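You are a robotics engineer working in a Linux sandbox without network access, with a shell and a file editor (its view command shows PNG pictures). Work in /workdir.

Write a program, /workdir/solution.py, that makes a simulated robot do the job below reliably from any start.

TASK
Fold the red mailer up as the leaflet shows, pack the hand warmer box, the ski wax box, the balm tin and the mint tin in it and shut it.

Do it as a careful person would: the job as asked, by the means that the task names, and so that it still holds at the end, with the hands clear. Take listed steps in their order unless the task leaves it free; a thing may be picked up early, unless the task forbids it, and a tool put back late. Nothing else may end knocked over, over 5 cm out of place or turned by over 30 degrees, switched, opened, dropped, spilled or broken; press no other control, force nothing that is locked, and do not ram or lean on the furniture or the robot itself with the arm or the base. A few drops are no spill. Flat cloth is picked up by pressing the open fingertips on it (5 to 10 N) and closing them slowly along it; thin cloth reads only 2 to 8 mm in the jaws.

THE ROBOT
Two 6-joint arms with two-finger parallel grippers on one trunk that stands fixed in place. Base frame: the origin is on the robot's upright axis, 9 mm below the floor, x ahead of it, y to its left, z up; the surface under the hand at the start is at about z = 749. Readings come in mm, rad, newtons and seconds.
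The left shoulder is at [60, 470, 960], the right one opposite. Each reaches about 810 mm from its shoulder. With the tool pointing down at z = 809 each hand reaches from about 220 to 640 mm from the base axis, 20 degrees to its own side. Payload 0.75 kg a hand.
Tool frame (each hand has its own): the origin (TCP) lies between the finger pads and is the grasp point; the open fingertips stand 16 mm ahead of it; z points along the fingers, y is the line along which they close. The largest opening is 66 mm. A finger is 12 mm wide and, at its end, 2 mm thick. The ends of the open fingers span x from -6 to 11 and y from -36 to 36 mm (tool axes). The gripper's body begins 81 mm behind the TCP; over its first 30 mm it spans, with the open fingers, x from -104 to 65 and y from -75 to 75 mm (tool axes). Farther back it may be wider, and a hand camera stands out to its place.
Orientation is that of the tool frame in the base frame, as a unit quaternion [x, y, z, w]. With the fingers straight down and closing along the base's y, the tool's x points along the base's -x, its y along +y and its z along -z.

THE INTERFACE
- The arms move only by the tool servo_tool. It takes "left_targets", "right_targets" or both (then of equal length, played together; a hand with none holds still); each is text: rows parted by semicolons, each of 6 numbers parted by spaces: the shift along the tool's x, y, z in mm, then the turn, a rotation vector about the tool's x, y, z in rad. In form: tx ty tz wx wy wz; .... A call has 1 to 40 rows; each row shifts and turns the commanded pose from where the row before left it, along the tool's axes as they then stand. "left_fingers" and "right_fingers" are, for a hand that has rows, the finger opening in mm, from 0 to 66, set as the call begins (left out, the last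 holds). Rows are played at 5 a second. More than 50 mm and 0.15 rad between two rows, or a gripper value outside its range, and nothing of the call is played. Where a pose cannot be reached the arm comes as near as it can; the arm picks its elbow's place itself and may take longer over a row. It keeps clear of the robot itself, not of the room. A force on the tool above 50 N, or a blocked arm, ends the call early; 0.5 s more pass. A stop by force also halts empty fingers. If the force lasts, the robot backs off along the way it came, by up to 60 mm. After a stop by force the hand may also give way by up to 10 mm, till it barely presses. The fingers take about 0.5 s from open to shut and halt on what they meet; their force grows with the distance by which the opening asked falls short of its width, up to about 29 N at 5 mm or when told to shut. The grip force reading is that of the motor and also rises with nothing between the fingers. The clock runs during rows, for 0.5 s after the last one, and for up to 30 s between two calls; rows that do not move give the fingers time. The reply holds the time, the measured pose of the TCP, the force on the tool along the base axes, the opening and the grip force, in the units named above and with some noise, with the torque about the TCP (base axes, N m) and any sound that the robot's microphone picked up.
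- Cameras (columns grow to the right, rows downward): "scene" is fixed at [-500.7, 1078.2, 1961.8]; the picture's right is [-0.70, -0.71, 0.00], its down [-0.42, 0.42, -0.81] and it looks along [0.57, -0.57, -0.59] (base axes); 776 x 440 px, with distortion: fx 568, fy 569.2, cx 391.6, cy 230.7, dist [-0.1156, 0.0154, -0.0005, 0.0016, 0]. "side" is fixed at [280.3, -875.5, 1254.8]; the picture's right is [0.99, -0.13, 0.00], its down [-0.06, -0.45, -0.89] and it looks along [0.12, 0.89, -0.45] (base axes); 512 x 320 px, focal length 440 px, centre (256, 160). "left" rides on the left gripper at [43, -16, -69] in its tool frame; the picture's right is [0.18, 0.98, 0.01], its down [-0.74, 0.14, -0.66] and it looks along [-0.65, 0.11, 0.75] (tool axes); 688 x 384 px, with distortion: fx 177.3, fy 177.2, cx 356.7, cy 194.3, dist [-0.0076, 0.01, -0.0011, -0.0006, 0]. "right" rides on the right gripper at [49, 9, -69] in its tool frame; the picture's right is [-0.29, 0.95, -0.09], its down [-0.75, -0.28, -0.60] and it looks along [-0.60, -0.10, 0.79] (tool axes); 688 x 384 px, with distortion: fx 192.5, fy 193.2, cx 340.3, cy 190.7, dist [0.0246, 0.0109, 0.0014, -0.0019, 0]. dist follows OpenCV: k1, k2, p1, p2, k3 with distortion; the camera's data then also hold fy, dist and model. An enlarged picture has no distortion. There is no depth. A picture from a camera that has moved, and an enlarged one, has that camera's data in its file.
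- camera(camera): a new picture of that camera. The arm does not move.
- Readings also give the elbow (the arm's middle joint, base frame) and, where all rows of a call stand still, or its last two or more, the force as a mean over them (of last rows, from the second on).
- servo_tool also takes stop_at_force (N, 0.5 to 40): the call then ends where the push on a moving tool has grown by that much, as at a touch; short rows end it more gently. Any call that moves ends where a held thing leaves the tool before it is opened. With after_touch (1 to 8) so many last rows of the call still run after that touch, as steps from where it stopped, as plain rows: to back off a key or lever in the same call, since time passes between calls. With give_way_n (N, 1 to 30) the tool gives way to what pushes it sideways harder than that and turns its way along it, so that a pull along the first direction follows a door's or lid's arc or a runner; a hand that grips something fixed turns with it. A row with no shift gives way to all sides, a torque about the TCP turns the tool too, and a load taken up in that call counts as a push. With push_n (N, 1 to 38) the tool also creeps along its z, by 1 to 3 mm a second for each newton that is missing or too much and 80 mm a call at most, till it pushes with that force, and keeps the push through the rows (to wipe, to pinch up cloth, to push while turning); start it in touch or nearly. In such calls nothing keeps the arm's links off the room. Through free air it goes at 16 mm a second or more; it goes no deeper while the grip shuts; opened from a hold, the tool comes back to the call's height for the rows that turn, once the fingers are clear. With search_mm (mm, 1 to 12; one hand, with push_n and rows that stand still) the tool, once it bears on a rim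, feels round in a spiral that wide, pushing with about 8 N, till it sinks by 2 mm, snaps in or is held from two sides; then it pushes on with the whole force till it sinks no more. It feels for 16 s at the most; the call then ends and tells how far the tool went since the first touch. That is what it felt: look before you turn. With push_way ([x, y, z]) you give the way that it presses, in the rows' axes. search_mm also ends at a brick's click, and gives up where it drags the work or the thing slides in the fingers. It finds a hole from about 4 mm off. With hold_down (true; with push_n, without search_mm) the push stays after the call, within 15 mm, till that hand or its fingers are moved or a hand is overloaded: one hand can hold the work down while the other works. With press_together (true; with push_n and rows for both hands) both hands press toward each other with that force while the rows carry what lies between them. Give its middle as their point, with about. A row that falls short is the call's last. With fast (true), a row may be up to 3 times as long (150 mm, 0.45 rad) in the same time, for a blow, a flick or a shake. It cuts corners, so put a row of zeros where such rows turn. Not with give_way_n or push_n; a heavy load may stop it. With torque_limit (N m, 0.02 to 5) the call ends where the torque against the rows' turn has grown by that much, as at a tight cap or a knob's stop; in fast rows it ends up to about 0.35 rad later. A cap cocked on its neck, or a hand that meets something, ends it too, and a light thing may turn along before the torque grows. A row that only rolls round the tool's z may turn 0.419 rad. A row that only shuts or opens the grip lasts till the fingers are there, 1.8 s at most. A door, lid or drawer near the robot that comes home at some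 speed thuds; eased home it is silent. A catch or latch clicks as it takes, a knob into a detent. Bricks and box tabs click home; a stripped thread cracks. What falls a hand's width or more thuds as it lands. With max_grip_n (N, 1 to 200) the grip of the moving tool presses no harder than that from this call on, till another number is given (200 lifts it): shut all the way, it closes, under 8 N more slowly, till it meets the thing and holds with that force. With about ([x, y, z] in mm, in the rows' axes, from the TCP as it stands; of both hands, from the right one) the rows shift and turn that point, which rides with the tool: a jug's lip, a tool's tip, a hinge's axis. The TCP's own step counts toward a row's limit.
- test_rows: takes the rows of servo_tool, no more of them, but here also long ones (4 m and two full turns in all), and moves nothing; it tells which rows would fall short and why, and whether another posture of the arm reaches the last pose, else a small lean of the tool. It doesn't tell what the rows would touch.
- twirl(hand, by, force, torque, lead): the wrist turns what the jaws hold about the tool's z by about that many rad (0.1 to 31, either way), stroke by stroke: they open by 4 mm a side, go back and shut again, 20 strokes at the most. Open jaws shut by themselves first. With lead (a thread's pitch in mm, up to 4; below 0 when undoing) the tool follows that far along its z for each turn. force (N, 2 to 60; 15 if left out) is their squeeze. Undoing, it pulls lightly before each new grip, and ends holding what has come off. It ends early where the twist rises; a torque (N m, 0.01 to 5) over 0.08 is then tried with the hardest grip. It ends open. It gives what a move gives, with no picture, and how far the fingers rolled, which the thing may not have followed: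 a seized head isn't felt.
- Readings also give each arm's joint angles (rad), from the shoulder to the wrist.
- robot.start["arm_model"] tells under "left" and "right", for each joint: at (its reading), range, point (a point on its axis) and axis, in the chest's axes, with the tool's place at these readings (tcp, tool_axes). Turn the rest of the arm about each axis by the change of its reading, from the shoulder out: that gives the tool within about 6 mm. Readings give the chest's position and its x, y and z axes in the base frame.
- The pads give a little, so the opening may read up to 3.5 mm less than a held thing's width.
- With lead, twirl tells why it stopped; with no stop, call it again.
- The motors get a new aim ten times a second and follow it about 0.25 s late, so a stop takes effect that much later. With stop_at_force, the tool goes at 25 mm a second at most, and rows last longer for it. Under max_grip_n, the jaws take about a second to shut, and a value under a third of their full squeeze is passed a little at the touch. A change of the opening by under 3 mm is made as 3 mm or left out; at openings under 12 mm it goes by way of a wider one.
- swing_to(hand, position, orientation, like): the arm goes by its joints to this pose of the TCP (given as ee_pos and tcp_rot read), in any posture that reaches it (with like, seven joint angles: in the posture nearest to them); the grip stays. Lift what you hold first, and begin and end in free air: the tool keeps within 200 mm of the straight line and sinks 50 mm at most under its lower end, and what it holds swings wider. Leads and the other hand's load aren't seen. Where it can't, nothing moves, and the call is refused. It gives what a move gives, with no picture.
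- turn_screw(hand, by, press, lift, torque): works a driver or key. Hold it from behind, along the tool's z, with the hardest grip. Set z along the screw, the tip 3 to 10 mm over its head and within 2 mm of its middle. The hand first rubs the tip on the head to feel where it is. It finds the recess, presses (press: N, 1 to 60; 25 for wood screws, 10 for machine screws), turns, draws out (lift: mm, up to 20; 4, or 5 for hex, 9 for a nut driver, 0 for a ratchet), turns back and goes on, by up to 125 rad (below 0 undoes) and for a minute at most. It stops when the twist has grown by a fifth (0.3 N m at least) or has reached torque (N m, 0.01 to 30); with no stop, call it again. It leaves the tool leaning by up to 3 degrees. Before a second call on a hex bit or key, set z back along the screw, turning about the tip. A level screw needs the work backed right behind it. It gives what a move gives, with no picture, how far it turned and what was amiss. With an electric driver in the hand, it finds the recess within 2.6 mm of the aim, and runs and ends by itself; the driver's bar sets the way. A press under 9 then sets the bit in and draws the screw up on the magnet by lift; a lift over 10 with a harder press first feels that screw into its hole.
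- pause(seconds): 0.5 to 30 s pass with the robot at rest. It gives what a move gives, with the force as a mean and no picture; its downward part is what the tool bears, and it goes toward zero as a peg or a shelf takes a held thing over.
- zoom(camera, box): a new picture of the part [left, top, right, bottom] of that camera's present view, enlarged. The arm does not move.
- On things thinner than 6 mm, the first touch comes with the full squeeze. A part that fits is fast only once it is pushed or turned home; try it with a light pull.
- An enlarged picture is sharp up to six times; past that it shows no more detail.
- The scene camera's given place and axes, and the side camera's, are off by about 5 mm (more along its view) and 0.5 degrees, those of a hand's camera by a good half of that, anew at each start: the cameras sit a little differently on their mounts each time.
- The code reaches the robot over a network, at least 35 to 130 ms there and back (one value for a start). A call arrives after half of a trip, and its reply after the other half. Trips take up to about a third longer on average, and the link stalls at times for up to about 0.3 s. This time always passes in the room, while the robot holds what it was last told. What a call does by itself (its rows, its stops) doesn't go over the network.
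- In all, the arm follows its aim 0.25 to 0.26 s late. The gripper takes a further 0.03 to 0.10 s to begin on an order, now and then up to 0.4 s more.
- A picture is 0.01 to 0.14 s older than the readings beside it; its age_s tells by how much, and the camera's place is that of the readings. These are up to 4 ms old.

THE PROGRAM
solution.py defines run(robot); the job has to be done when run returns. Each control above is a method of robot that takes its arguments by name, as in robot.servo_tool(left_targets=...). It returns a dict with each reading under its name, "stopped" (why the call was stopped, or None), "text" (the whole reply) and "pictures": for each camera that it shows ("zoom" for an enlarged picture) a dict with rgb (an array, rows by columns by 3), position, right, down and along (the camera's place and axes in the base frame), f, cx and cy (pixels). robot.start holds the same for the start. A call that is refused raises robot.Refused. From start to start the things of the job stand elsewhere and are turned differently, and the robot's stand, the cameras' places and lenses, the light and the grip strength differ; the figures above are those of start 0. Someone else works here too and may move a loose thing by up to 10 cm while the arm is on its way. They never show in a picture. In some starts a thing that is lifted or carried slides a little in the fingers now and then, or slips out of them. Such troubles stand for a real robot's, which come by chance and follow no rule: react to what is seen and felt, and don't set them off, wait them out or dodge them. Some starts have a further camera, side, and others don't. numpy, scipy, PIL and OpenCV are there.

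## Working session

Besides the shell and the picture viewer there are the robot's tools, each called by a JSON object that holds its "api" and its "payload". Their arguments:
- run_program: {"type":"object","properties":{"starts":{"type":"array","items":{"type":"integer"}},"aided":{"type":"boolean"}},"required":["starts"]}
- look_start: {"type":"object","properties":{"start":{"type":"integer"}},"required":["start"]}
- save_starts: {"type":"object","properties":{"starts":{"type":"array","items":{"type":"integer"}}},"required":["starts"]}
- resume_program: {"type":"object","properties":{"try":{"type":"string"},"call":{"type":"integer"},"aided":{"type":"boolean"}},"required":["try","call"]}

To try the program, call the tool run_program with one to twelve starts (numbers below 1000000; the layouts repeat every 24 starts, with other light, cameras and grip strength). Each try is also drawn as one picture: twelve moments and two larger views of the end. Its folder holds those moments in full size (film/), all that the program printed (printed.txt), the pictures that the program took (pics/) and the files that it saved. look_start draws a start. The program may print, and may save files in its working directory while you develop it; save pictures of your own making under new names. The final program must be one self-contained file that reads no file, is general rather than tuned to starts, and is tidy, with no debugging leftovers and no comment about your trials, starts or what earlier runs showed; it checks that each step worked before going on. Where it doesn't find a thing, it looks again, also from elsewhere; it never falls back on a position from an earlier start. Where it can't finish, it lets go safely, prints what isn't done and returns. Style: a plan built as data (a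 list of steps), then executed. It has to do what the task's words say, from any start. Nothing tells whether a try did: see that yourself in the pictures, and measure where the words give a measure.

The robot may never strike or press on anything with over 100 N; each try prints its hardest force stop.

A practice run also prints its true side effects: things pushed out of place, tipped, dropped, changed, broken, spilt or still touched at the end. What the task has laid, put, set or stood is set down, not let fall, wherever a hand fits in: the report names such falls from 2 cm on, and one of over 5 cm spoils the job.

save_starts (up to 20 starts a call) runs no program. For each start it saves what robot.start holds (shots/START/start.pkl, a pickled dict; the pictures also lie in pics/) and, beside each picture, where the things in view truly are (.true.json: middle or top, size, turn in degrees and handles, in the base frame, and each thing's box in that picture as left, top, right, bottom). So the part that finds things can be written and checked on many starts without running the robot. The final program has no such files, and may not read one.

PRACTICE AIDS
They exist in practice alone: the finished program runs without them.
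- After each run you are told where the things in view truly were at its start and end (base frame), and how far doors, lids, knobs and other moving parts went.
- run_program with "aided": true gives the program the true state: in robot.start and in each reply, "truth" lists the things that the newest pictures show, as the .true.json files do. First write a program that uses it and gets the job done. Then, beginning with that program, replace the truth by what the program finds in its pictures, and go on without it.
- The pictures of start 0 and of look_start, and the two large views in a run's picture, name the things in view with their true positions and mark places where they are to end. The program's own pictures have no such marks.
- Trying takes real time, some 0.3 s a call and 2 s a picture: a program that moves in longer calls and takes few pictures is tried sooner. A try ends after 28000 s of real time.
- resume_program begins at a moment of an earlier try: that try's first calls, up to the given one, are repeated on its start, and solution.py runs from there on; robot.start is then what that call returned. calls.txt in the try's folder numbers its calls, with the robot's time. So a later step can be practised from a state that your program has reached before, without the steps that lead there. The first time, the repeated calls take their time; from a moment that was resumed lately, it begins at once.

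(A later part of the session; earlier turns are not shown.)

```bash
cd /workdir; cat src/30_arms* src/35_rig*
```

```text
# ---------------------------------------------------------------- moving the arms

class Trouble(Exception):
    """A step did not work."""


class NoWay(Trouble):
    """An arm cannot get somewhere; it has not moved."""


class Slipped(Trouble):
    """A move was stopped because what the fingers touched has left them."""


JOINT_AXES = (2, 1, 1, 2, 1, 2)
STIFFNESS = vec(55, 240, 280, 80, 120, 15) * 1e3     # of the joints, N mm / rad
MASSES = ((1, (10, 0, 200), 0.8), (2, (0, 0, 105), 0.32), (3, (0, 0, 51), 0.41), (4, (0, 0, 46), 0.115),
          (5, (-10, 0, 115), 0.6))


class Arm:
    """One arm: its readings, its command, and the errors between its readings and its true pose."""

    def __init__(self, hand, reply):
        self.hand = hand
        self.zero = np.zeros(6)      # true joint angles less the read ones
        self.shift = np.zeros(3)     # true place of the shoulder less the nominal one
        self.way = np.zeros(6)       # the way that each joint moved last
        self.read(reply)
        self.rest_here()

    def read(self, reply):
        self.q = read_joints(self.hand, reply)
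        self.width = reply[self.hand + "_gripper_width"]
        self.force = np.array(reply[self.hand + "_force"], float)

    def rest_here(self):
        self.aim, self.passed, self.order = self.q.copy(), self.q.copy(), self.q.copy()
        self.command = forward(self.hand, self.q)

    def true_pose(self, q=None):
        return pose(p=self.shift) @ forward(self.hand, (self.q if q is None else q) + self.zero)

    def lag(self):
        """How far the fingertips are from their aim."""
        return tip_of(self.true_pose()) - tip_of(self.true_pose(self.aim))

    def readings_for(self, T, near):
        q, spare = joints_for(self.hand, pose(p=-self.shift) @ T, near + self.zero)
        return q - self.zero, spare

    def trail(self, q):
        """Reading less command: weight pulls each joint down, and friction leaves it behind."""
        frames = links(self.hand, q)
        load = np.zeros(6)
        for k, middle, mass in MASSES:
            p = apply(frames[k], middle)
            load[:k + 1] += [T[:3, a] @ np.cross(p - T[:3, 3], -EZ * mass * 9.81e-3)
                             for T, a in zip(frames[:k + 1], JOINT_AXES)]
        sag = vec(0, 0.3, 0, 0, 0, 0) + vec(0, 0.145, 0.12, 0.7, 0.4, 0) * load
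        lag = vec(0.13, 0.62 + 0.075 * abs(load[1]), 0.35, 0.17, 0.2, 0.17)
        return np.radians(sag - self.way * lag)

    def give(self, q, push):
        """How far each joint gives when the fingertips push with this force."""
        frames = links(self.hand, q + self.zero)
        tip = apply(frames[-1], TIP)
        return np.array([T[:3, a] @ np.cross(tip - T[:3, 3], push) for T, a in zip(frames, JOINT_AXES)]) / STIFFNESS

    def lead(self, aim):
        """The joint command that brings the readings to aim."""
        moving = np.abs(aim - self.passed) > 0.0012
        self.way[moving] = np.sign(aim - self.passed)[moving]
        self.passed[moving] = aim[moving]
        self.order[moving] = (aim - self.trail(aim))[moving]
        self.aim = aim
        return self.order

    def rows(self, aims, push):
        rows = []
        for aim in aims:
            step = inv(self.command) @ forward(self.hand, self.lead(aim) + self.give(aim, push))
            row = np.r_[step[:3, 3], rotvec(step[:3, :3])]
            row = np.round(row / max(1, np.linalg.norm(row[:3]) / 49.5, np.linalg.norm(row[3:]) / 0.149), 5)
            self.command = self.command @ pose(rot(row[3:]), row[:3])
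            rows.append(" ".join("%.5f" % x for x in row))
        return ";".join(rows)

    def off_platform(self, q):
        corners = apply(forward(self.hand, q), HAND_CORNERS)
        return np.maximum(corners[:, 0] - 180, corners[:, 2] - 850).min()

    def follow(self, poses, q, least=-math.inf):
        """The readings along poses from posture q on, and the least room (degrees) left to the arm's limits."""
        path, room = [], 90.0
        for T in poses:
            q, spare = self.readings_for(T, q)
            path.append(q)
            room = min(room, (spare - 3) / 1.5, np.degrees(np.minimum(q - JOINT_LOW, JOINT_HIGH - q)).min(),
                       math.degrees(abs(q[4])) * 1.2 - 6, 2 * self.off_platform(q))
            if room < least:
                break
        return path, room

    def postures(self, poses, least=-math.inf):
        """For each wrist posture at the first pose: the room left along the poses, and the joint angles."""
        q = self.readings_for(poses[0], self.aim)[0] + self.zero
        starts = [wrap(a - self.zero) for a in (q, flipped(q))]
        return [(self.follow(poses, q, least)[1], q) for q in starts]
def slide(A, B, s):
    """A pose between two tool poses, with the fingertips on the straight line."""
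    R = blend(A, B, s)[:3, :3]
    return pose(R, tip_of(A) * (1 - s) + tip_of(B) * s - R @ TIP)


def steps_between(A, B, step, swivel):
    return max(1, math.ceil(max(np.linalg.norm(tip_of(A) - tip_of(B)) / step,
                                np.linalg.norm(rotvec(A[:3, :3].T @ B[:3, :3])) / swivel)))


def filled(poses, step=25.0, swivel=0.2):
    out = [poses[0]]
    for A, B in zip(poses, poses[1:]):
        n = steps_between(A, B, step, swivel)
        out += [slide(A, B, (k + 1) / n) for k in range(n)]
    return out


ROLLS = (np.eye(4), pose(p=TIP) @ pose(turn(EZ, 180)) @ pose(p=-TIP))


class Way:
    """Tool poses for a hand to pass. scenes: for each pose, the card that it has to keep off; bears: where it
    presses, so that the table has to be under it; rolls: how the hand may face; note: for whoever made it."""

    def __init__(self, hand, poses, opening, scenes=None, bears=None, rolls=ROLLS, note=None):
        self.hand, self.opening, self.bears, self.rolls, self.note = hand, opening, bears, rolls, note
        self.poses, self.dense = np.array(poses), np.array(filled(poses))
        self.scenes = scenes or [NOTHING] * len(poses)


class Rig:
    """Both arms, and what is known of the things that they have to keep clear of."""

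    def __init__(self, robot):
        self.robot = robot
        self.arms = {hand: Arm(hand, robot.start) for hand in HANDS}
        self.table = 742.0           # height of the table top
        self.box = None              # pose of the mailer
        self.folds = dict.fromkeys(CREASES, 0.0)
        self.edge = None             # a frame on the table's near edge, x toward the table
        self.things = np.array([(500 + 0.5 * z, y, 742 + z) for y in range(-700, 701, 25) for z in range(0, 400, 25)])
        self.rolls = dict.fromkeys(HANDS, ROLLS[0])
        self.shunned = {hand: [] for hand in HANDS}      # postures to which no way was found
        self.heard = ""
        self.random = np.random.default_rng(0)

    def take(self, reply):
        for arm in self.arms.values():
            arm.read(reply)
        self.heard += reply["text"]

    def heed(self, stop):
        """A stop leaves both arms commanded to where they are."""
        if stop:
            for arm in self.arms.values():
                arm.rest_here()
            raise (Slipped if "left the tool" in stop else Trouble)("a move was cut short: " + stop.split(";")[0])

    def wait(self, seconds=0.5):
        self.take(self.robot.pause(seconds=seconds))

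    def card_points(self):
        return apply(self.box, card(self.folds))

    def on_table(self, points):
        return np.min(apply(inv(self.edge), points)[..., 0])

    def arm_line(self, hand, q):
        frames = links(hand, q + self.arms[hand].zero)
        return np.vstack([np.linspace(frames[2][:3, 3], frames[4][:3, 3], 8),
                          apply(frames[-1], [(0, 0, -165), (0, 0, -130)])])

    def clearance(self, hand, q, opening, points, other=True, tips=True):
        """The least gap between this arm and the table, the robot's platform, the other arm and some points."""
        T, line = self.arms[hand].true_pose(q), self.arm_line(hand, q)
        corners = apply(T, np.vstack(hand_hulls(opening)[0 if tips else 2:]))
        gaps = [corners[:, 2].min() - self.table, 4 * self.arms[hand].off_platform(q) + 8]
        near = points[np.linalg.norm(points - line[-1], axis=1) < 190]
        if len(near):
            gaps += [hand_gap(T, opening, near).min() - CARD / 2, cdist(line[:8], points[::5]).min() - 40]
        if other:
            arm = self.arms[OTHER[hand]]
            U, theirs = arm.true_pose(), self.arm_line(arm.hand, arm.q)
            gaps.append(cdist(line, theirs).min() - 75)
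            if gaps[-1] < 220:
                gaps += [hand_gap(T, opening, theirs).min() - 38, hand_gap(U, arm.width, line).min() - 38,
                         hand_gap(T, opening, apply(U, hand_points(arm.width))).min()]
        return min(gaps)

    def swing(self, hand, aim):
        arm = self.arms[hand]
        order = arm.lead(aim)
        T, s = forward(hand, order), -SIDE[hand]
        try:
            reply = self.robot.swing_to(hand=hand, position=T[:3, 3].tolist(),
                                        orientation=Rotation.from_matrix(T[:3, :3]).as_quat().tolist(),
                                        like=np.insert(order * vec(s, 1, 1, s, 1, s), 2, 0).tolist())
        except self.robot.Refused as refusal:
            arm.lead(arm.q.copy())
            raise NoWay("the %s arm cannot swing there: %s" % (hand, refusal))
        arm.command = T
        self.take(reply)
        self.heed(reply["stopped"])

    def clear_route(self, hand, goal, direct):
        """The shortest row of postures that was found to take an arm to these joint angles through free air; or None."""
        arm = self.arms[hand]
        start, width = arm.aim, arm.width
        points = self.things if self.box is None else np.vstack([self.card_points()[::2], self.things])
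        ends = [self.clearance(hand, q, width, points) for q in (start, goal)]

        def length(a, b):
            return np.linalg.norm((a - b) * vec(450, 450, 350, 200, 200, 100))

        def is_clear(route):
            for a, b in zip(route, route[1:]):
                for q in self.random.permutation(np.linspace(a, b, 2 + int(length(a, b) / 18))):
                    need = min([22] + [gap - 3 + 0.15 * length(q, end) for gap, end in zip(ends, (start, goal))])
                    if self.clearance(hand, q, width, points) < need:
                        return False
            return True

        def drawn_back(q, by):
            frames = links(hand, q)
            way = self.random.uniform(size=2) @ vec((-0.2, 0.5 * SIDE[hand], 0.8), -frames[-1][:3, 2])
            wrist = frames[4][:3, 3] + (way + self.random.normal(size=3) * 0.4) * by
            return np.r_[joints_for(hand, pose(p=wrist + WRIST_TO_TCP * EZ))[0][:3], q[3:]]

        routes = [[start, goal]] * direct
        for k in range(240):
            between = start + (goal - start) * self.random.uniform(size=6)
            vias = [drawn_back(q, 40 + k) for q in ([between], [start, goal], [start, between, goal])[k % 3]]
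            if all(((q > JOINT_LOW + 0.03) & (q < JOINT_HIGH - 0.03)).all() and q[2] > 0.4 for q in vias):
                routes.append([start, *vias, goal])
        routes.sort(key=lambda route: sum(60 + length(a, b) for a, b in zip(route, route[1:])))
        return next(filter(is_clear, routes), None)

    def travel(self, hand, goal, opening=None, tries=4):
        """Swing through free air to these joint angles, by a detour where the direct way is not clear."""
        def hops(a, b):
            """The robot swings by a way of its own where the direct one is much bent, so that is gone in parts."""
            path = np.array([forward(hand, q)[:3, 3] for q in np.linspace(a, b, 15)])
            bend = np.linalg.norm(path - np.linspace(path[0], path[-1], 15), axis=1).max()
            if bend < 140 and path[:, 2].min() > path[[0, -1], 2].min() - 30:
                return [b]
            return hops(a, (a + b) / 2) + hops((a + b) / 2, b)

        for route in filter(None, (self.clear_route(hand, goal, k == 0) for k in range(tries))):
            with contextlib.suppress(NoWay):
                for q in sum(map(hops, route, route[1:]), []):
                    self.swing(hand, q)
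                break
        else:
            self.shunned[hand].append(goal)
            raise NoWay("the %s arm has no clear way" % hand)
        if opening is not None and abs(opening - self.arms[hand].width) > 1.5:
            self.grip(hand, opening)

    def withdraw(self, hand):
        """Take a hand up and over to its own side."""
        T = tool_at((320, SIDE[hand] * 420, self.table + 230), EZ, EY)
        if np.linalg.norm(tip_of(T) - tip_of(self.arms[hand].true_pose())) > 40:
            self.travel(hand, self.arms[hand].readings_for(T, vec(0, 0, 1.5, 0, 1.5, 0))[0])

    def play(self, aims, push=(0, 0, 0), loose=False, **options):
        """Servo along joint angles, for one hand or both. loose: it is no fault if the card leaves the fingers."""
        k, n, slips = 0, len(next(iter(aims.values()))), 0
        paths = {hand: aims.get(hand, [arm.aim] * n) for hand, arm in self.arms.items()}
        while k < n:
            try:
                for hand in HANDS * (slips > 0):
                    self.swing(hand, paths[hand][k])
                rows = {hand + "_targets": self.arms[hand].rows(path[k:k + 39] + path[k:k + 39][-1:], push)
                        for hand, path in aims.items()}
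                reply = self.robot.servo_tool(**rows, **options)
                self.take(reply)
                self.heed(reply["stopped"] or "out of reach" * ("out of reach" in reply["text"]))
                k += 39
            except Slipped as slip:
                slips += 1
                if not loose or slips > 6:
                    raise
                row = re.search(r"row (\d+)", str(slip))
                k = min(k + (max(0, int(row.group(1)) - 2) if row else 0), n - 1)

    def move(self, poses, step=20.0, swivel=0.13, opening=None, **options):
        """Lead the fingertips through poses (hand -> list; lists of one length), step mm at most in each row."""
        ways = {hand: [self.arms[hand].true_pose(self.arms[hand].aim)] + list(way) for hand, way in poses.items()}
        aims = {hand: [self.arms[hand].aim] for hand in ways}
        for k in range(1, len(next(iter(ways.values())))):
            n = max(steps_between(way[k - 1], way[k], step, swivel) for way in ways.values())
            for hand, way in ways.items():
                path, room = self.arms[hand].follow([slide(way[k - 1], way[k], (i + 1) / n) for i in range(n)],
                                                    aims[hand][-1])
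                if room < 0:
                    raise Trouble("the %s arm cannot follow the move" % hand)
                aims[hand] += path
        if opening is not None:
            options.update({hand + "_fingers": float(np.clip(opening, 0, 66)) for hand in ways})
        self.play({hand: path[1:] for hand, path in aims.items()}, **options)

    def grip(self, hand, opening, force=200, push=(0, 0, 0)):
        self.play({hand: [self.arms[hand].aim]}, push, max_grip_n=force, **{hand + "_fingers": opening})

    def rate(self, ways, frame, least=0.0, other=False):
        """The way that suits its arm best in this frame: its merit (up to 1), the way, its roll, the first joints."""
        best = (least, None, None, None)
        for way in ways:
            arm = self.arms[way.hand]
            limit = 1 if way.bears is None else min(1, (self.on_table(apply(frame, way.bears)) - 8) / 15)
            for roll in way.rolls:
                for room, q in arm.postures(frame @ way.dense @ roll, 18 * best[0]):
                    merit = min(room / 18, limit)
                    merit -= abs(merit) * (0.03 if other else 0.01) * np.abs(q - arm.aim).sum()
                    merit -= 0.5 * sum(np.abs(q - failed).sum() < 0.25 for failed in self.shunned[way.hand])
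                    path = arm.follow(frame @ way.poses @ roll, q)[0] if merit > best[0] else []
                    for at, scene in zip(path, way.scenes):
                        if merit > best[0]:
                            points = np.vstack([apply(frame, scene), self.things])
                            merit = min(merit, (self.clearance(way.hand, at, way.opening, points, other, False) + 5) / 10)
                    if merit > best[0]:
                        best = (merit, way, roll, q)
        return best

    def begin(self, ways, opening=None, frame=None):
        """Take a hand to the start of the best of these ways, which lie in the mailer's frame if in no other."""
        _, way, roll, q = self.rate(ways, self.box if frame is None else frame, other=True)
        if way is None:
            raise NoWay("no posture of the arm has room for this")
        self.rolls[way.hand] = roll
        self.travel(way.hand, q, way.opening if opening is None else opening)
        return way

    def work(self, poses, **options):
        """Move through poses given in the mailer's frame, with each hand facing as it began."""
        self.move({hand: [self.box @ T @ self.rolls[hand] for T in way] for hand, way in poses.items()}, **options)

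    def bear_down(self, hand, T, press, most, **options):
        """Move down to a pose against a spring, pressing as hard as it takes up to a limit; that force is returned."""
        for _ in range(3):
            self.work({hand: [T]}, push=(0, 0, -press), **options)
            lag = self.arms[hand].lag()[2]
            if lag < 2 or press == most:
                break
            press = min(press + 0.4 * lag, most)
        return press
```

```bash
cd /workdir; cat src/55_mover* src/65_packer* src/70_plan*
```

```text
# ---------------------------------------------------------------- moving the goods

WORK_WIDTH = 330                     # the table is kept bare this far to either side of the robot's middle
LIFT = 35                            # height at which things are carried over the table
BASE = np.eye(4)


def grasp(place, lean, tilt=0):
    """Fingers on both long sides of a thing that lies at this pose, the wrist leaning toward its near end."""
    R = turn(EY, tilt)
    return place @ tool_at((0, 0, 7 + abs(tilt) / 6), R @ turn(EX, lean) @ EZ, R @ EX)


class Mover(Surveyor):
    """Carries the goods."""

    def carrying_ways(self, good, route, leans, tilts=(0,), rolls=ROLLS):
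        """Ways to pick a thing up and to take it through the poses of a route."""
        around, ways = self.card_points(), []
        for angle, lean, tilt in itertools.product(range(0, 360, 30 if good.round else 180), leans, tilts):
            start = grasp(good.pose @ pose(turn(EZ, angle)), lean, tilt)
            poses = [raised(start, 45), start, raised(start, LIFT)] + [grasp(T, lean) for T in route]
            ways += [Way(hand, poses, min(66, good.size[0] + 16), [around] * (len(poses) - 1) + [NOTHING], rolls=rolls,
                         note=route) for hand in HANDS if SIDE[hand] * good.pose[1, 3] > -150]
        return ways

    def carry(self, good, ways, exactly=False):
        """Pick a thing up and set it down by the best of these ways. exactly: allow for how it sits in the fingers."""
        def is_held():
            return abs(arm.width - good.size[0] + 1) < 7

        self.mind_things(but=good)
        way = self.begin(ways, frame=BASE)
        hand, arm = way.hand, self.arms[way.hand]
        above, start, *route = way.poses @ self.rolls[hand]
        if not np.linalg.norm(self.misplacement(hand, good, good.pose)) < 7:
            raise Trouble("the %s has been moved" % good.name)
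        self.move({hand: [start]}, step=8)
        self.grip(hand, 0, 9)
        if not is_held():
            raise Trouble("the fingers missed the " + good.name)
        try:
            self.move({hand: route[:2]}, step=14)
            slid = np.nan_to_num(self.misplacement(hand, good, way.note[0])) if exactly else np.zeros(3)
            *route, end = pose(p=-slid) @ route[1:]
            self.move({hand: route + [raised(end, 10)]}, step=14)
            self.move({hand: [end]}, step=3)
            if arm.lag()[2] > 7 or not is_held():
                raise Trouble("the %s has not got to its place" % good.name)
        except Trouble:
            self.swing(hand, arm.q)
            if is_held():
                T, height = arm.true_pose(), max(T[2, 3] for T in route)
                self.move({hand: [raised(T, height - T[2, 3]), raised(start, height - start[2, 3]), start]}, step=10)
            raise
        self.grip(hand, min(66, arm.width + 7))
        self.move({hand: [route[-1]]})

    def park(self, good):
        """Set a thing down out of the way, on its own side of the table."""
        self.mind_things(but=good)
        taken = cKDTree(np.vstack([self.things, self.card_points()]) * (1, 1, 0))
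        spots = block(range(240, 621, 20), np.sign(good.pose[1, 3]) * np.arange(WORK_WIDTH + 40, 500, 20), (0,))

        def is_free(place):
            points = apply(place, good.points())
            return min(self.on_table(points), *self.unsure.query(points)[0], *taken.query(points * (1, 1, 0))[0]) > 28

        spots = sorted(spots, key=lambda at: abs(abs(at[1]) - 410) + 0.3 * abs(at[0] - 400))
        places = list(filter(is_free, (self.placed(x, y, -90) for x, y, _ in spots)))[:12]
        for tilts, place in itertools.product(((0,), (12, -12)), places):
            ways = self.carrying_ways(good, [raised(place, LIFT), place], (0, 21, 35, 45), tilts)
            if self.rate(ways, BASE, 0.1)[1]:
                self.carry(good, ways)
                good.pose = place
                self.mind_things()
                return
        raise NoWay("there is no way to set the %s aside" % good.name)
# ---------------------------------------------------------------- packing and shutting

ON_WALL = tool_at((-89.5, 2, 64), (-0.8, -0.55, 1), EX)
HOLDING_DOWN = Way("left", [raised(backed(ON_WALL, 30), 10), raised(ON_WALL, 5), ON_WALL], 0)


class Packer(Folder):
    """The moves that fill the tray and shut its lid."""

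    def in_the_way(self):
        return [good for good in self.goods
                if good.seat is None and np.abs(apply(good.pose, good.points())[:, 1]).min() < WORK_WIDTH]

    def clear_table(self):
        for good in sorted(self.in_the_way(), key=lambda good: -abs(good.pose[1, 3])):
            self.spot(good)
            try:
                self.park(good)
            except NoWay:
                continue

    def pack(self, good, side, under=None):
        """Lay a thing in one half of the tray, lengthwise from front to back."""
        z = CARD + (Good.height if under else 0)
        x = under.seat[0, 3] if under else side * (53.5 - good.size[0] / 2)
        seat = pose(p=(x, 1, z))
        self.spot(good)
        hand = HANDS[int(good.pose[1, 3] < 0)]
        route = [pose(p=(-SIDE[hand] * 215, -25, LIFT)), pose(p=(-SIDE[hand] * 160, -25, 72)), pose(p=(x, -10, 72)),
                 raised(seat, 72 - z), seat]
        self.arrange(lambda: [[Way(hand, [grasp(T, 21) for T in route], 60, rolls=ROLLS[:1])]])
        ways = self.carrying_ways(good, [self.box @ T for T in route], (22, 27), rolls=ROLLS[:1])
        self.mind_things(but=good)
        if not self.rate(ways, BASE)[1]:
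            return self.park(good)
        self.carry(good, ways, exactly=True)
        good.pose, good.seat = None, seat
        self.contents.append(apply(seat, good.points()))
        self.mind_things()
        self.look(hand)

    def wing_pinching(self, side, *keys):
        return Pinch(WORKER[side], self.folds, "wing" + TAG[side], (side * 114, 172), 90 - side * 55, {}, *keys,
                     rolls=[ROLLS[side < 0]])

    def fold_flaps(self):
        """Fold the tuck flap and the lid's wings in, each while the other hand holds a wing."""
        right, left = (self.wing_pinching(side, {"wing" + TAG[side]: 112}, {"wing" + TAG[side]: 60}) for side in (1, -1))
        tuck = Pinch("left", self.folds, "tuck", (-58, 240), 158, {}, {"tuck": 116}, {"tuck": 64})
        self.arrange(lambda: [[right], [left], [tuck]])
        self.pinch(right)
        if self.folds["tuck"] < 40:
            self.fold(tuck, first=False)
        self.pinch(left, first=False)
        self.lead_on(left)
        self.lead_on(right)
        for hand in HANDS:
            self.let_go(hand)
        self.look("right", "tuck", "wing+", "wing-")

    def is_tucked(self):
        return self.folds["lid"] > 64 and self.folds["lid"] + self.folds["tuck"] > 155

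    def closing(self):
        """A way to shut the lid with one fingertip on it and one on the tuck flap; its note holds, for each pose, the
        lid's angle and the opening."""
        def astride(lid, tuck, out=35, opening=None, slope=None):
            folds = {**self.folds, "lid": max(lid, self.folds["lid"] - 1), "tuck": tuck}
            on_tuck, on_lid = outside_point(folds, "tuck", (5, 208.5 + out)), outside_point(folds, "lid", (5, 175.5))
            across = unit(on_tuck - on_lid) if slope is None else turn(EX, slope) @ -EY
            opening = opening or np.linalg.norm(on_tuck - on_lid)
            return tool_at(on_lid + across * opening / 2, np.cross(across, EX) + 0.35 * EX, across), (lid, opening)

        tuck = max(50, self.folds["tuck"])
        folding = ((43, tuck), (44, tuck + 12), (45, 90), (47, 105), (51, 122), (59, 123), (65, 118), (72, 107, 27),
                   (73, 90, 35, 40, 14))
        lowering = (78, 90, 35, 60, 2), (84, 90, 35, 60, 0), (90, 90, 35, 60, 0)
        poses, note = zip(*(astride(*key) for key in folding * (not self.is_tucked()) + lowering))
        return Way("right", [backed(poses[0], 35), *poses], note[0][1], note=note)

    def hold_down(self):
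        self.begin([HOLDING_DOWN])
        self.work({"left": HOLDING_DOWN.poses[1:]}, step=5)
        self.work({"left": HOLDING_DOWN.poses[2:]}, push=(0, 0, -18))

    def tuck_wings(self):
        """Lower the lid with its wings held in, till the side walls keep them. The left hand goes on holding it."""
        def poked(folds, off=0):
            return tool_at(outside_point(folds, "wing+", (118, 174), 2.5 + off), (0.8, 0, 0.6), EY)

        def choices():
            keys = ({}, {"wing-": 85, "wing+": self.folds["wing+"] + 6}, {"wing-": 100, "wing+": 78},
                    {"wing-": 96, "wing+": 108}, {"lid": 43}, {"wing-": 92, "wing+": 90})
            pins = [Pinch("left", self.folds, "wing-", (-121, 177), toward, *keys, rolls=ROLLS[1:]) for toward in (122, 126, 130)]
            between = sum(pins[0].stages, [])
            pokes = [poked({**self.folds, "wing+": self.folds["wing+"] - 15}, 12), *map(poked, between), poked(between[-1], 40)]
            return [pins, [Way("right", pokes, 0, rolls=ROLLS[:1])], [self.closing()], [HOLDING_DOWN]]

        pin, poke, *_ = self.arrange(choices)
        self.pinch(pin, 22)
        self.begin([poke])
        self.work({"left": pin.poses[2:-2], "right": poke.poses[1:-1]}, step=6, loose=True)
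        if self.arms["left"].lag()[2] > 10:
            self.work({"left": pin.poses[-3:1:-1], "right": poke.poses[-2:0:-1]}, step=6, loose=True)
            raise Trouble("the lid's wings have not gone in")
        self.work({"right": poke.poses[-1:]}, loose=True)
        self.folds.update(pin.folds)

    def reopen(self):
        """Bend a half shut lid right back, so that it stays open and its tuck flap can be swung in anew."""
        keys = {}, {"lid": -14, "tuck": 52}, {"lid": -2}
        way, _ = self.arrange(lambda: [[Pinch("right", self.folds, "tuck", (60, 238), toward, *keys)
                                        for toward in (10, -5, -20)], [HOLDING_DOWN]])
        self.pinch(way)
        self.hold_down()
        self.lead_on(way, [0])
        self.work({"left": [HOLDING_DOWN.poses[1], pose(p=(-45, -35, 15)) @ ON_WALL]}, step=8)
        self.let_go("right")
        self.folds.update({"wing+": 60, "wing-": 60})
        self.look("right", "lid", "tuck", "wing+", "wing-")

    def shut(self):
        """Bend the tuck flap in behind the front wall and press the lid down."""
        is_open = self.folds["lid"] < 30
        if is_open:
            self.tuck_wings()
        elif self.is_tucked():
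            self.withdraw("left")
        else:
            return self.reopen()
        close = self.begin([self.closing()])
        self.work({"right": close.poses[1:2]}, step=6)
        if is_open:
            self.let_go("left", 12, 25)
            self.move({"left": [pose(p=self.box[:3, :3] @ (-50, 0, 20)) @ self.arms["left"].true_pose()]})
        self.hold_down()
        press = 0
        for T, (lid, opening) in zip(close.poses[1:], close.note):
            press = self.bear_down("right", T, press, 8 * (lid > 55), opening=opening, step=6, loose=True, max_grip_n=15)
        self.work({"right": [close.poses[-1]] * 2}, push=(0, 0, -8))
        self.folds.update({"lid": 90, "tuck": 90})
        self.work({"left": HOLDING_DOWN.poses[::-1]}, step=8)
        self.wait(SETTING)
        self.work({"right": [raised(close.poses[-1], 60)]})
        self.look("right", "lid", "tuck", "wing+", "wing-")

    def release(self):
        """Open each hand that is at work and draw it back."""
        for hand, arm in self.arms.items():
            around = np.vstack([self.card_points(), self.things])
            if self.clearance(hand, arm.q, arm.width, around) < 15:
                with contextlib.suppress(Trouble):
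                    self.swing(hand, arm.q)
                    self.grip(hand, min(66, arm.width + 18))
                T = arm.true_pose()
                for away in (backed(T, 60), raised(backed(T, 35), 25), raised(T, 50), backed(T, 25)):
                    with contextlib.suppress(Trouble):
                        self.swing(hand, arm.q)
                        self.move({hand: [away]}, step=10, loose=True)
                        break

    def recover(self):
        """After a move has failed: let go and see how things stand."""
        if self.unsure is not None:
            self.release()
            self.mind_things()
            with contextlib.suppress(Trouble):
                self.look("right", *CREASES)
# ---------------------------------------------------------------- the plan

Step = collections.namedtuple("Step", "what move done")
ROUNDS = 7                           # a step's move is repeated till the step is done, at most so often


def make_plan(p):
    def folded(least, *creases):
        return lambda: min(p.folds[crease] for crease in creases) >= least

    def packing(good, side, under=None):
        return Step("pack the " + good.name, lambda: p.pack(good, side, under), lambda: good.seat is not None)

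    warmer, wax, balm, mint = p.goods
    return [
        Step("find the mailer and the things to pack", p.survey, lambda: p.unsure is not None),
        Step("clear the middle of the table", p.clear_table, lambda: not p.in_the_way()),
        Step("fold the front wall up", p.raise_front, lambda: p.folds["front"] >= 90 - 8 * p.flattened),
        Step("fold the back wall up", p.raise_back, folded(54, "back")),
        Step("fold the left ears in", lambda: p.fold_ears(-1), folded(55, *ears(-1))),
        Step("fold the right ears in", lambda: p.fold_ears(1), folded(55, *ears(1))),
        Step("raise the right side wall and roll it in", lambda: p.roll_side(1), lambda: "inner+" in p.fast),
        Step("raise the left side wall and roll it in", lambda: p.roll_side(-1), lambda: "inner-" in p.fast),
        packing(warmer, -1),
        packing(wax, 1),
        packing(balm, -1, warmer),
        packing(mint, 1, wax),
        Step("fold the tuck flap and the lid's wings", p.fold_flaps, folded(40, "tuck", "wing+", "wing-")),
        Step("shut the lid", p.shut, folded(84, "lid")),
    ]


def run(robot):
    packer = Packer(robot)
    plan = make_plan(packer)
    for k, step in enumerate(plan):
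        for _ in range(ROUNDS):
            if not step.done() and not packer.lost:
                try:
                    step.move()
                except Trouble as trouble:
                    print("While trying to %s: %s." % (step.what, trouble))
                    packer.recover()
        if not step.done() or packer.lost:
            print("Not done: " + "; ".join(step.what for step in plan[k:]) + ".")
            break
    else:
        print("The mailer is folded, packed and shut.")
    for hand in HANDS:
        with contextlib.suppress(Trouble):
            packer.withdraw(hand)
```

```bash
cd /workdir; cat src/57_handler* src/60_folds*
```

```text
# ---------------------------------------------------------------- taking hold of the mailer and shifting it

WORK_PLACE, LEEWAY = vec(395, -25, -95), vec(25, 40, 12)      # x, y and turn of the mailer that suit both arms
MIDDLE = vec(0, 60, 0)               # of the flat blank
CRANK = 40                           # degrees by which the hand tips to lift a flat flap
SETTING = 8                          # seconds for which a crease is held, so that it springs back less
LIFTED = 12                          # degrees from which a finger gets under a flap
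RAISED = 25                          # degrees from which a hand gets round a wall

# Flaps with a free edge: a point on the crease, the way from there to the edge in degrees, and how far that is.
Flap = collections.namedtuple("Flap", "root toward length")
FLAPS = {"front ear+": Flap((90, -73), 0, 46.5), "front ear-": Flap((-90, -73), 180, 46.5),
         "back ear+": Flap((90, 73), 0, 46.5), "back ear-": Flap((-90, 73), 180, 46.5),
         "wing+": Flap((82, 169), 0, 48.7), "wing-": Flap((-82, 169), 180, 48.7), "tuck": Flap((0, 208.5), 90, 51.2)}


def from_edge(flap, by):
    return flap.root + turn(EZ, flap.toward)[:2, 0] * (flap.length - by)


class Pinch(Way):
    """A way to take a panel by its faces, with the hand set as for the first key, and to lead it through the rest:
    one leg for each key, and a last one that carries the mailer through the poses of a route. The fingertips come
    and go along the panel as it stands by itself."""

    def __init__(self, hand, folds, panel, at, toward, *keys, route=(), rolls=ROLLS):
        def grip(angles):
            return pinch_pose(angles, panel, at, toward, self.thick)

        def along(angles, T):
            return [pose(p=tip_of(backed(grip(angles), by)) - tip_of(T)) @ T for by in (0, 35)]

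        wall = [name for name in CREASES if panel.startswith("outer") and name[-1] == panel[-1] and "wing" not in name]
        self.thick, self.route = WALL if wall else CARD, route
        self.stages = [[{**folds, **keys[0]}]]
        self.folds = {crease: max(folds[crease], 0.6 * angle - 5) for crease, angle in keys[0].items()}
        for key in keys[1:]:
            self.stages.append(stages(self.stages[-1][-1], key))
            self.folds.update(key)
        (held,), *self.legs = [list(map(grip, leg)) for leg in self.stages]
        poses, after = sum(self.legs, along(folds, held)[::-1] + [held]), {**folds, **self.folds}
        scenes = [card(angles, panel, *wall) for angles in sum(self.stages, [folds, folds])]
        end, last = route[-1] if route else np.eye(4), poses[-1]
        self.legs += [[T @ last for T in route]] * bool(route)
        poses += [T @ last for T in route] + [end @ T for T in along(after, last)]
        scenes += [apply(T, scenes[-1]) for T in route] + [apply(end, card(after, panel, *wall))] * 2
        super().__init__(hand, poses, self.thick + 3, scenes, rolls=rolls)


def by_side_wall(side, lean=25):
    """Arguments for a Pinch on a finished side wall."""
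    return "outer" + TAG[side], (side * 134, -5), 90 - side * (90 + lean), {}


class Handler(Mover):
    """Takes hold of the card, and shifts the mailer to where the arms have room for the next fold."""

    def pinch(self, way, opening=26, first=True):
        """Take hold of the card. first: the other hand does not hold it."""
        if first:
            self.withdraw(OTHER[way.hand])
        self.begin([way], opening)
        if first:
            self.glance(way.hand)
        self.work({way.hand: way.poses[1:2]}, step=8)
        self.work({way.hand: [way.poses[2]] * 3}, opening=0, max_grip_n=200 if way.thick == CARD else 20)
        if not 0.3 * way.thick < self.arms[way.hand].width < way.thick + 2:
            raise Trouble("the fingers missed the card")

    def lead_on(self, way, presses=()):
        """presses: for each leg after which the crease is given time to set, the force that holds it down."""
        self.folds.update(way.folds)
        for leg, press in itertools.zip_longest(way.legs, presses):
            self.work({way.hand: leg}, step=12, push=(0, 0, -(press or 0)))
            if press is not None:
                self.wait(SETTING)

    def let_go(self, hand, opening=26, by=35):
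        arm = self.arms[hand]
        self.grip(hand, opening)
        self.move({hand: [backed(arm.true_pose(arm.aim), by)]}, step=12)

    def fold(self, way, *presses, first=True):
        self.pinch(way, first=first)
        self.lead_on(way, presses)
        self.grip(way.hand, 26)
        self.work({way.hand: way.poses[-2:]}, step=10)

    def cranking(self, flap):
        """Ways to lift a flat flap. A fingertip that bears on a crease sticks in it, so it is set well behind."""
        at = from_edge(FLAPS[flap], self.random.uniform(60, 62))
        around = card(self.folds, *[c for c, T in panel_poses(self.folds).items() if T[2, 2] > 0.98], flap, PANELS[flap][0])
        stances = [functools.partial(crank_pose, flap, at, lean) for lean in (0, 20, -20)]
        return [Way(hand, [stance(0, 66, 25), stance(0, 66), stance(CRANK, 66), stance(20, 66, 45)], 66, [around] * 4,
                    bears=(*at, 0), note=(flap, stance)) for hand in HANDS for stance in stances]

    def crank(self, way):
        """Lift a flat flap off the table: one fingertip pins the card down, the other draws the flap's edge up."""
        hand, (flap, stance) = way.hand, way.note
        arm, least = self.arms[hand], FLAPS[flap].length + 0.5
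        push = self.box[:3, :3] @ np.cross(PANELS[flap][2], EZ) - 25 * EZ
        self.withdraw(OTHER[hand])
        self.begin([way])
        self.glance(hand)
        down = stance(self.random.uniform(-1.7, -1.1), arm.width)
        self.work({hand: [raised(down, 8)]})
        self.work({hand: [down]}, step=3)
        self.work({hand: [down]}, push=push * EZ)
        self.work({hand: [down] * 5}, push=push * EZ, opening=least, max_grip_n=11)
        if arm.width > least + 1.5:
            self.folds[flap] = CRANK / 2
            tipping = [stance(s * CRANK, arm.width - (arm.width - least) * s * s / 2) for s in np.linspace(0.1, 1, 8)]
            self.work({hand: tipping}, push=push)
            self.work({hand: tipping[-1:]})
            self.work({hand: [stance(CRANK, 66)] * 3}, opening=66)
            self.work({hand: [stance(CRANK, 66, 10), way.poses[-1]]})
        else:
            self.work({hand: [raised(down, 25)]})
        self.look(hand, flap)

    def standing(self, box, shape, things):
        """How well the mailer lies at this pose: clear of other things, and with its floor on the table."""
        gap = things.query(apply(box, shape), distance_upper_bound=30)[0].min()
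        return min(1, (gap - 8) / 18, (self.on_table(apply(box, CARD_POINTS["floor"])) + 25) / 30)

    def routes(self, goal, sense):
        """Rows of poses by which the mailer gets to a pose without brushing anything, turning in this sense."""
        shape, things = card(self.folds)[::2], cKDTree(self.things)
        first, last = [np.r_[apply(T, MIDDLE)[:2], heading(T)] for T in (self.box, goal)]
        last[2] = first[2] + sense * ((sense * (last[2] - first[2]) + 30) % 360 - 30)
        need = min(0.3, self.standing(self.box, shape, things) - 0.25)
        for k in range(120):
            via = (first + last) / 2 + self.random.normal(size=3) * (8, 8, 2) * min(k, 12)
            route = [self.placed(*at) @ pose(p=-MIDDLE) for a, b in ((first, via), (via, last))
                     for at in np.linspace(a, b, 2 + int(np.linalg.norm((a - b) * (1, 1, 3)) / 25))[1:]]
            if all(self.standing(T, shape, things) > need for T in route):
                yield route

    def holds(self, flaps):
        """How the mailer can be held as it is folded now, or by these flaps: arguments for a Pinch."""
        if "inner-" in self.fast:
            return [by_side_wall(side, lean) for side in TAG for lean in (25, 40)]
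        front = self.folds["front"]
        by_front = [("front", (x, -91), skew - 90, {"front": max(50, front)}) for x in (30, -30) for skew in (0, 35, -35)]
        by_flap = [(name, from_edge(FLAPS[name], 16), FLAPS[name].toward + skew, {name: max(50, self.folds[name])})
                   for name in flaps for skew in (0, 35, -35)]
        return by_front if front > 55 else by_flap + [(*hold, {"front": 90}) for hold in by_front if front > RAISED]

    def shifting(self, routes, flaps):
        """A way to slide the mailer along one of these routes or, if no arm can go that far, a part of it; or None."""
        for share, route in itertools.product((1, 0.6, 0.3), routes):
            route = [inv(self.box) @ T for T in route[:math.ceil(share * len(route))]]
            ways = [Pinch(hand, self.folds, *hold, route=[raised(T, 3) for T in route] + route[-1:])
                    for hold in self.holds(flaps) for hand in HANDS]
            way = self.rate(ways, self.box, 0.2 * share)[1]
            if way:
                return way
        return None

    def shift(self, goal):
        """Slide the mailer to a pose by a flap; where none is to be had, lift one."""
        sense = math.copysign(1, heading(inv(self.box) @ goal))
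        for _ in range(12):
            routes = list(itertools.islice(self.routes(goal, sense), 10))
            way = self.shifting(routes, [flap for flap in FLAPS if self.folds[flap] > LIFTED])
            if way:
                end = self.box @ way.route[-1]
                self.fold(way)
                self.box = end
                self.look(way.hand, *way.folds)
                if np.allclose(end, goal):
                    return
                continue
            flat = [flap for flap in FLAPS if self.folds[flap] <= LIFTED
                    and self.folds["front" if "front" in flap else "back"] < RAISED]
            cranks = filter(None, (self.rate(self.cranking(flap), self.box, 0.15)[1] for flap in flat))
            way = next((way for way in cranks if self.shifting(routes, way.note[:1])), None)
            if way:
                self.crank(way)
            else:
                sense = -sense
        raise NoWay("there is no way to shift the mailer")

    def arrange(self, choices):
        """See that the mailer lies where the arms have room for a move. choices gives, for each part of the move,
        the ways to do it; the best way for each part is returned."""
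        def merit(at, least):
            box = self.placed(*at)
            worst = min(0.8, self.standing(box, shape, things))
            for ways in parts:
                if worst > least:
                    worst = min(worst, self.rate(ways, box, least)[0])
            return worst

        for enough in (0.45, 0.25, 0.1, 0):
            parts, shape, things, place = choices(), card(self.folds)[::2], cKDTree(self.things), self.unknowns()[PLACE]
            now = merit(place, -2)
            best = now - 0.2
            for k in range(400 * (now < enough)):
                at = (self.random.normal(WORK_PLACE, LEEWAY * (0.3 + k / 80)) if k < 240 and k % 4 < 3
                      else self.random.normal(place, LEEWAY / 3))
                detour = 0.04 * np.linalg.norm((at - WORK_PLACE) / LEEWAY)
                found = merit(at, best + detour) - detour
                if found > best + 1e-6:
                    best, place = found, at
            if now > 0 and best < now + 0.05:
                return [self.rate(ways, self.box)[1] for ways in parts]
            if merit(place, 0) <= 0:
                break
            self.shift(self.placed(*place))
        raise NoWay("the mailer has no place where the arms have room")
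# ---------------------------------------------------------------- folding the walls

class Folder(Handler):
    """The moves that make a tray of the blank. The mailer is so light that it always has to be held."""

    def __init__(self, robot):
        super().__init__(robot)
        self.flattened = 0           # how often the front wall has been folded as far as it goes

    def lead_by_ear(self, wall, sides, angles):
        """Fold the front or back wall up by an ear. angles: of the ear and the wall; the crease sets at the third."""
        s = 1 if wall == "back" else -1
        way, = self.arrange(lambda: [[
            Pinch(hand, self.folds, ear, (side * 118, s * 87), 90 - side * (90 - s * 45), *[{ear: a, wall: b} for a, b in angles])
            for side in sides for ear in [wall + " ear" + TAG[side]] for hand in HANDS]])
        self.fold(way, None, 0)
        self.look(way.hand, *way.folds)

    def lift_wall(self, wall):
        """No finger gets under a flat wall, so first an ear is lifted, and then the wall by it."""
        def lifted():
            return [side for side in TAG if self.folds[wall + " ear" + TAG[side]] > LIFTED]

        def choices():
            return [self.cranking(wall + " ear+") + self.cranking(wall + " ear-")]

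        if lifted():
            return self.lead_by_ear(wall, lifted(), ((60, self.folds[wall]), (30, 40), (0, 95), (10, 60)))
        way = self.rate(*choices(), self.box, 0.15)[1] or self.arrange(choices)[0]
        if not lifted():
            self.crank(way)

    def raise_front(self):
        """Fold the front wall far over the floor, so that it springs back no farther than upright."""
        def choices():
            keys = {"front": max(50, self.folds["front"])}, {"front": 138}, {"front": 144}, {"front": 92}
            return [[Pinch(hand, self.folds, "front", (-30 * SIDE[hand], -88), -90 - skew * SIDE[hand], *keys)
                     for hand in HANDS for skew in (0, 30)]]

        if self.folds["front"] < RAISED:
            return self.lift_wall("front")
        way, = self.arrange(choices)
        self.fold(way, None, 22)
        self.flattened += 1
        self.look(way.hand, "front", "front ear+", "front ear-")

    def raise_back(self):
        if self.folds["back"] < RAISED:
            return self.lift_wall("back")
        self.lead_by_ear("back", TAG, ((10, max(58, self.folds["back"])), (0, 80), (0, 140), (0, 78)))

    def steadying(self, side, route=()):
        """Ways for the hand on one side to hold the front wall upright."""
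        return [Pinch(WORKER[side], self.folds, "front", (side * x, -85), -90 + side * skew, {}, {"front": 88}, route=route)
                for x, skew in ((50, 25),)]

    def fold_ears(self, side):
        """Sweep both ears of a side far in with the shut fingertips, while the other hand holds the front wall."""
        def sweep(wall, y):
            def at(angle, out):
                return outside_point({wall: walls[wall], ear: angle}, ear, (side * (90 + out), y), 2)

            ear = wall + " ear" + TAG[side]
            first = min(self.folds[ear], 20)
            tips = [at(first - 22, 70), at(first - 35, 40)] + [at(angle, 35) for angle in np.linspace(first, 150, 11)]
            return [tool_at(p, (side, 0, 1), EY) for p in tips + [at(110, 35), at(80, 38), (side * 155, 0, 30)]]

        hand, walls = WORKER[side], {"front": 88, "back": self.folds["back"]}
        way = Way(hand, sweep("back", 71.5) + sweep("front", -71.5), 0)
        _, hold = self.arrange(lambda: [[way], self.steadying(-side)])
        self.pinch(hold)
        self.lead_on(hold)
        self.begin([way])
        self.folds.update(dict.fromkeys(ears(side), 82))
        for poses in np.split(way.poses, 2):
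            self.work({hand: poses[:-3]}, step=10)
            self.wait(SETTING)
            self.work({hand: poses[-3:]}, step=10)
        self.let_go(hold.hand)
        self.look(hand, *ears(side), "back")

    def crease_strip(self, side):
        """Slide the fingers along a side strip to its top crease, and fold both that and the strip's foot. The other
        hand tips the mailer, so that a finger gets under the strip."""
        def at_top(outer, slope, out=57.0):
            x, _, z = turn(-EY, outer) @ EX * out + (93.3, 0, 1.4)
            return scoop_pose(side, x, z, slope)

        hand = WORKER[side]
        scoop = [scoop_pose(side, x, z, 45) for x, z in ((244, 38), (240, 20), (194, 20), (175, 40))] + [at_top(35, 45)]
        bend = [at_top(50, 52), at_top(68, 68), at_top(85, 85), at_top(70, 92, 58), at_top(50, 100, 59),
                at_top(30, 108, 60), at_top(10, 112, 60), at_top(30, 105, 60), at_top(45, 98, 60)]
        way = Way(hand, scoop + bend + [backed(bend[-1], 75)], 4)
        way.scenes = [card(self.folds, *strip(side))] * len(way.poses)
        tipped = pose(p=PANELS["back"][1]) @ pose(turn(EX, -13)) @ pose(p=-PANELS["back"][1])
        _, hold = self.arrange(lambda: [[way], self.steadying(-side, [tipped])])
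        self.pinch(hold)
        self.lead_on(hold)
        self.begin([way], 38)
        self.work({hand: scoop[1:3]}, step=8)
        self.work({hold.hand: hold.legs[0][-1:]}, step=8)
        if side * self.arms[hand].lag() @ self.box[:3, 0] > 8:
            raise Trouble("the fingers met the side strip's edge")
        self.work({hand: scoop[3:]}, step=8, opening=22)
        self.grip(hand, 0)
        if not 0.8 < self.arms[hand].width < 4.5:
            raise Trouble("the fingers missed the side strip")
        self.folds.update(zip(strip(side), (30, 57, 2)))
        self.work({hand: bend[:-2]})
        self.wait(SETTING)
        self.work({hand: bend[-2:]})
        self.let_go(hand, 24, 75)
        self.let_go(hold.hand)
        self.look(hand, *strip(side)[:2])

    def roll_strip(self, side):
        """Raise a side strip and roll it in over the ears till its tab clicks home. The ears are low enough only
        while the front and back walls stand upright, so the other hand holds up the back wall."""
        hand, outer, ear = WORKER[side], self.folds["outer" + TAG[side]], "back ear" + TAG[-side]
        rise = [straddle(side, *angles) for angles in np.linspace((min(outer, 70) - 12, 57, 2), (84, 69, 2), 6)]
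        roll = [straddle(side, 88, 78, 5)] + [straddle(side, 90, 90, angle) for angle in np.linspace(10, 64, 4)]
        way = Way(hand, [backed(rise[0][0], 15)] + [T for T, _ in rise + roll] + [wall_grip(side, 17, lean=-10)], 30)
        way.scenes = [card({**self.folds, "back": 90}, *strip(side), *ears(side), "floor", "front")] * len(way.poses)
        if ear in self.fast:
            _, hold = self.arrange(lambda: [[way], [Pinch(OTHER[hand], self.folds, *by_side_wall(-side))]])
            self.pinch(hold)
            self.work({hold.hand: hold.poses[2:3]}, push=(0, 0, -3))
        else:
            _, hold = self.arrange(lambda: [[way], [Pinch(OTHER[hand], self.folds, ear, (-side * 117, 87), 90 + side * 34,
                                                          {}, {ear: 80, "back": max(72, self.folds["back"])}, {"back": 90})]])
            self.pinch(hold)
            self.work({hold.hand: hold.legs[0]})
        self.begin([way], rise[-1][1])
        self.work({hand: [T for T, _ in rise]}, step=10, loose=True)
        if ear not in self.fast:
            self.work({hold.hand: hold.legs[1]})
        self.heard = ""
        self.folds.update(zip(strip(side), (52, 57, 62)))
        for T, opening in roll:
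            self.work({hand: [T]}, opening=opening, step=8, loose=True, max_grip_n=10)
        self.seat_tab(side)
        self.let_go(hold.hand, 28)
        self.look(hand, *strip(side)[::2], *ears(-side))

    def seat_tab(self, side):
        """Squeeze a rolled wall at its foot, rock it and let it go, till its tab is heard to click; then press it home."""
        def work(T, **options):
            self.work({WORKER[side]: [T] * 3}, step=4, loose=True, **options)

        for lean in (8, 8, 12, 12, 15, 15):
            work(wall_grip(side, 15, 26, lean=-4), opening=26)
            work(wall_grip(side, 15, 14, lean=lean), opening=0, max_grip_n=18)
            work(wall_grip(side, 17, lean=-lean))
            work(wall_grip(side, 15), push=(0, 0, -20))
            work(wall_grip(side, 16))
            work(wall_grip(side, 17), opening=26)
            if "click" in self.heard:
                self.fast |= {*strip(side), *ears(side), "front", "back"}
                self.folds.update(dict.fromkeys(self.fast, 89.5))
                break
        work(backed(wall_grip(side, 17), 70))
        if "click" in self.heard:
            on_top = pose(p=(-side * 1.5, 0, 0)) @ wall_grip(side, 63)
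            work(raised(on_top, 12), opening=0)
            work(on_top)
            work(on_top, push=(0, 0, -8))
            self.wait(SETTING)
            work(raised(on_top, 25))

    def roll_side(self, side):
        outer, top, inner = strip(side)
        if self.folds[outer] < 15 and min(self.folds[ear] for ear in ears(side)) < 55:
            self.fold_ears(side)
        elif self.folds[top] + self.folds[inner] < 32:
            self.crease_strip(side)
        else:
            self.roll_strip(side)


def strip(side):
    return [name + TAG[side] for name in ("outer", "top", "inner")]


def ears(side):
    return [name + TAG[side] for name in ("front ear", "back ear")]
```

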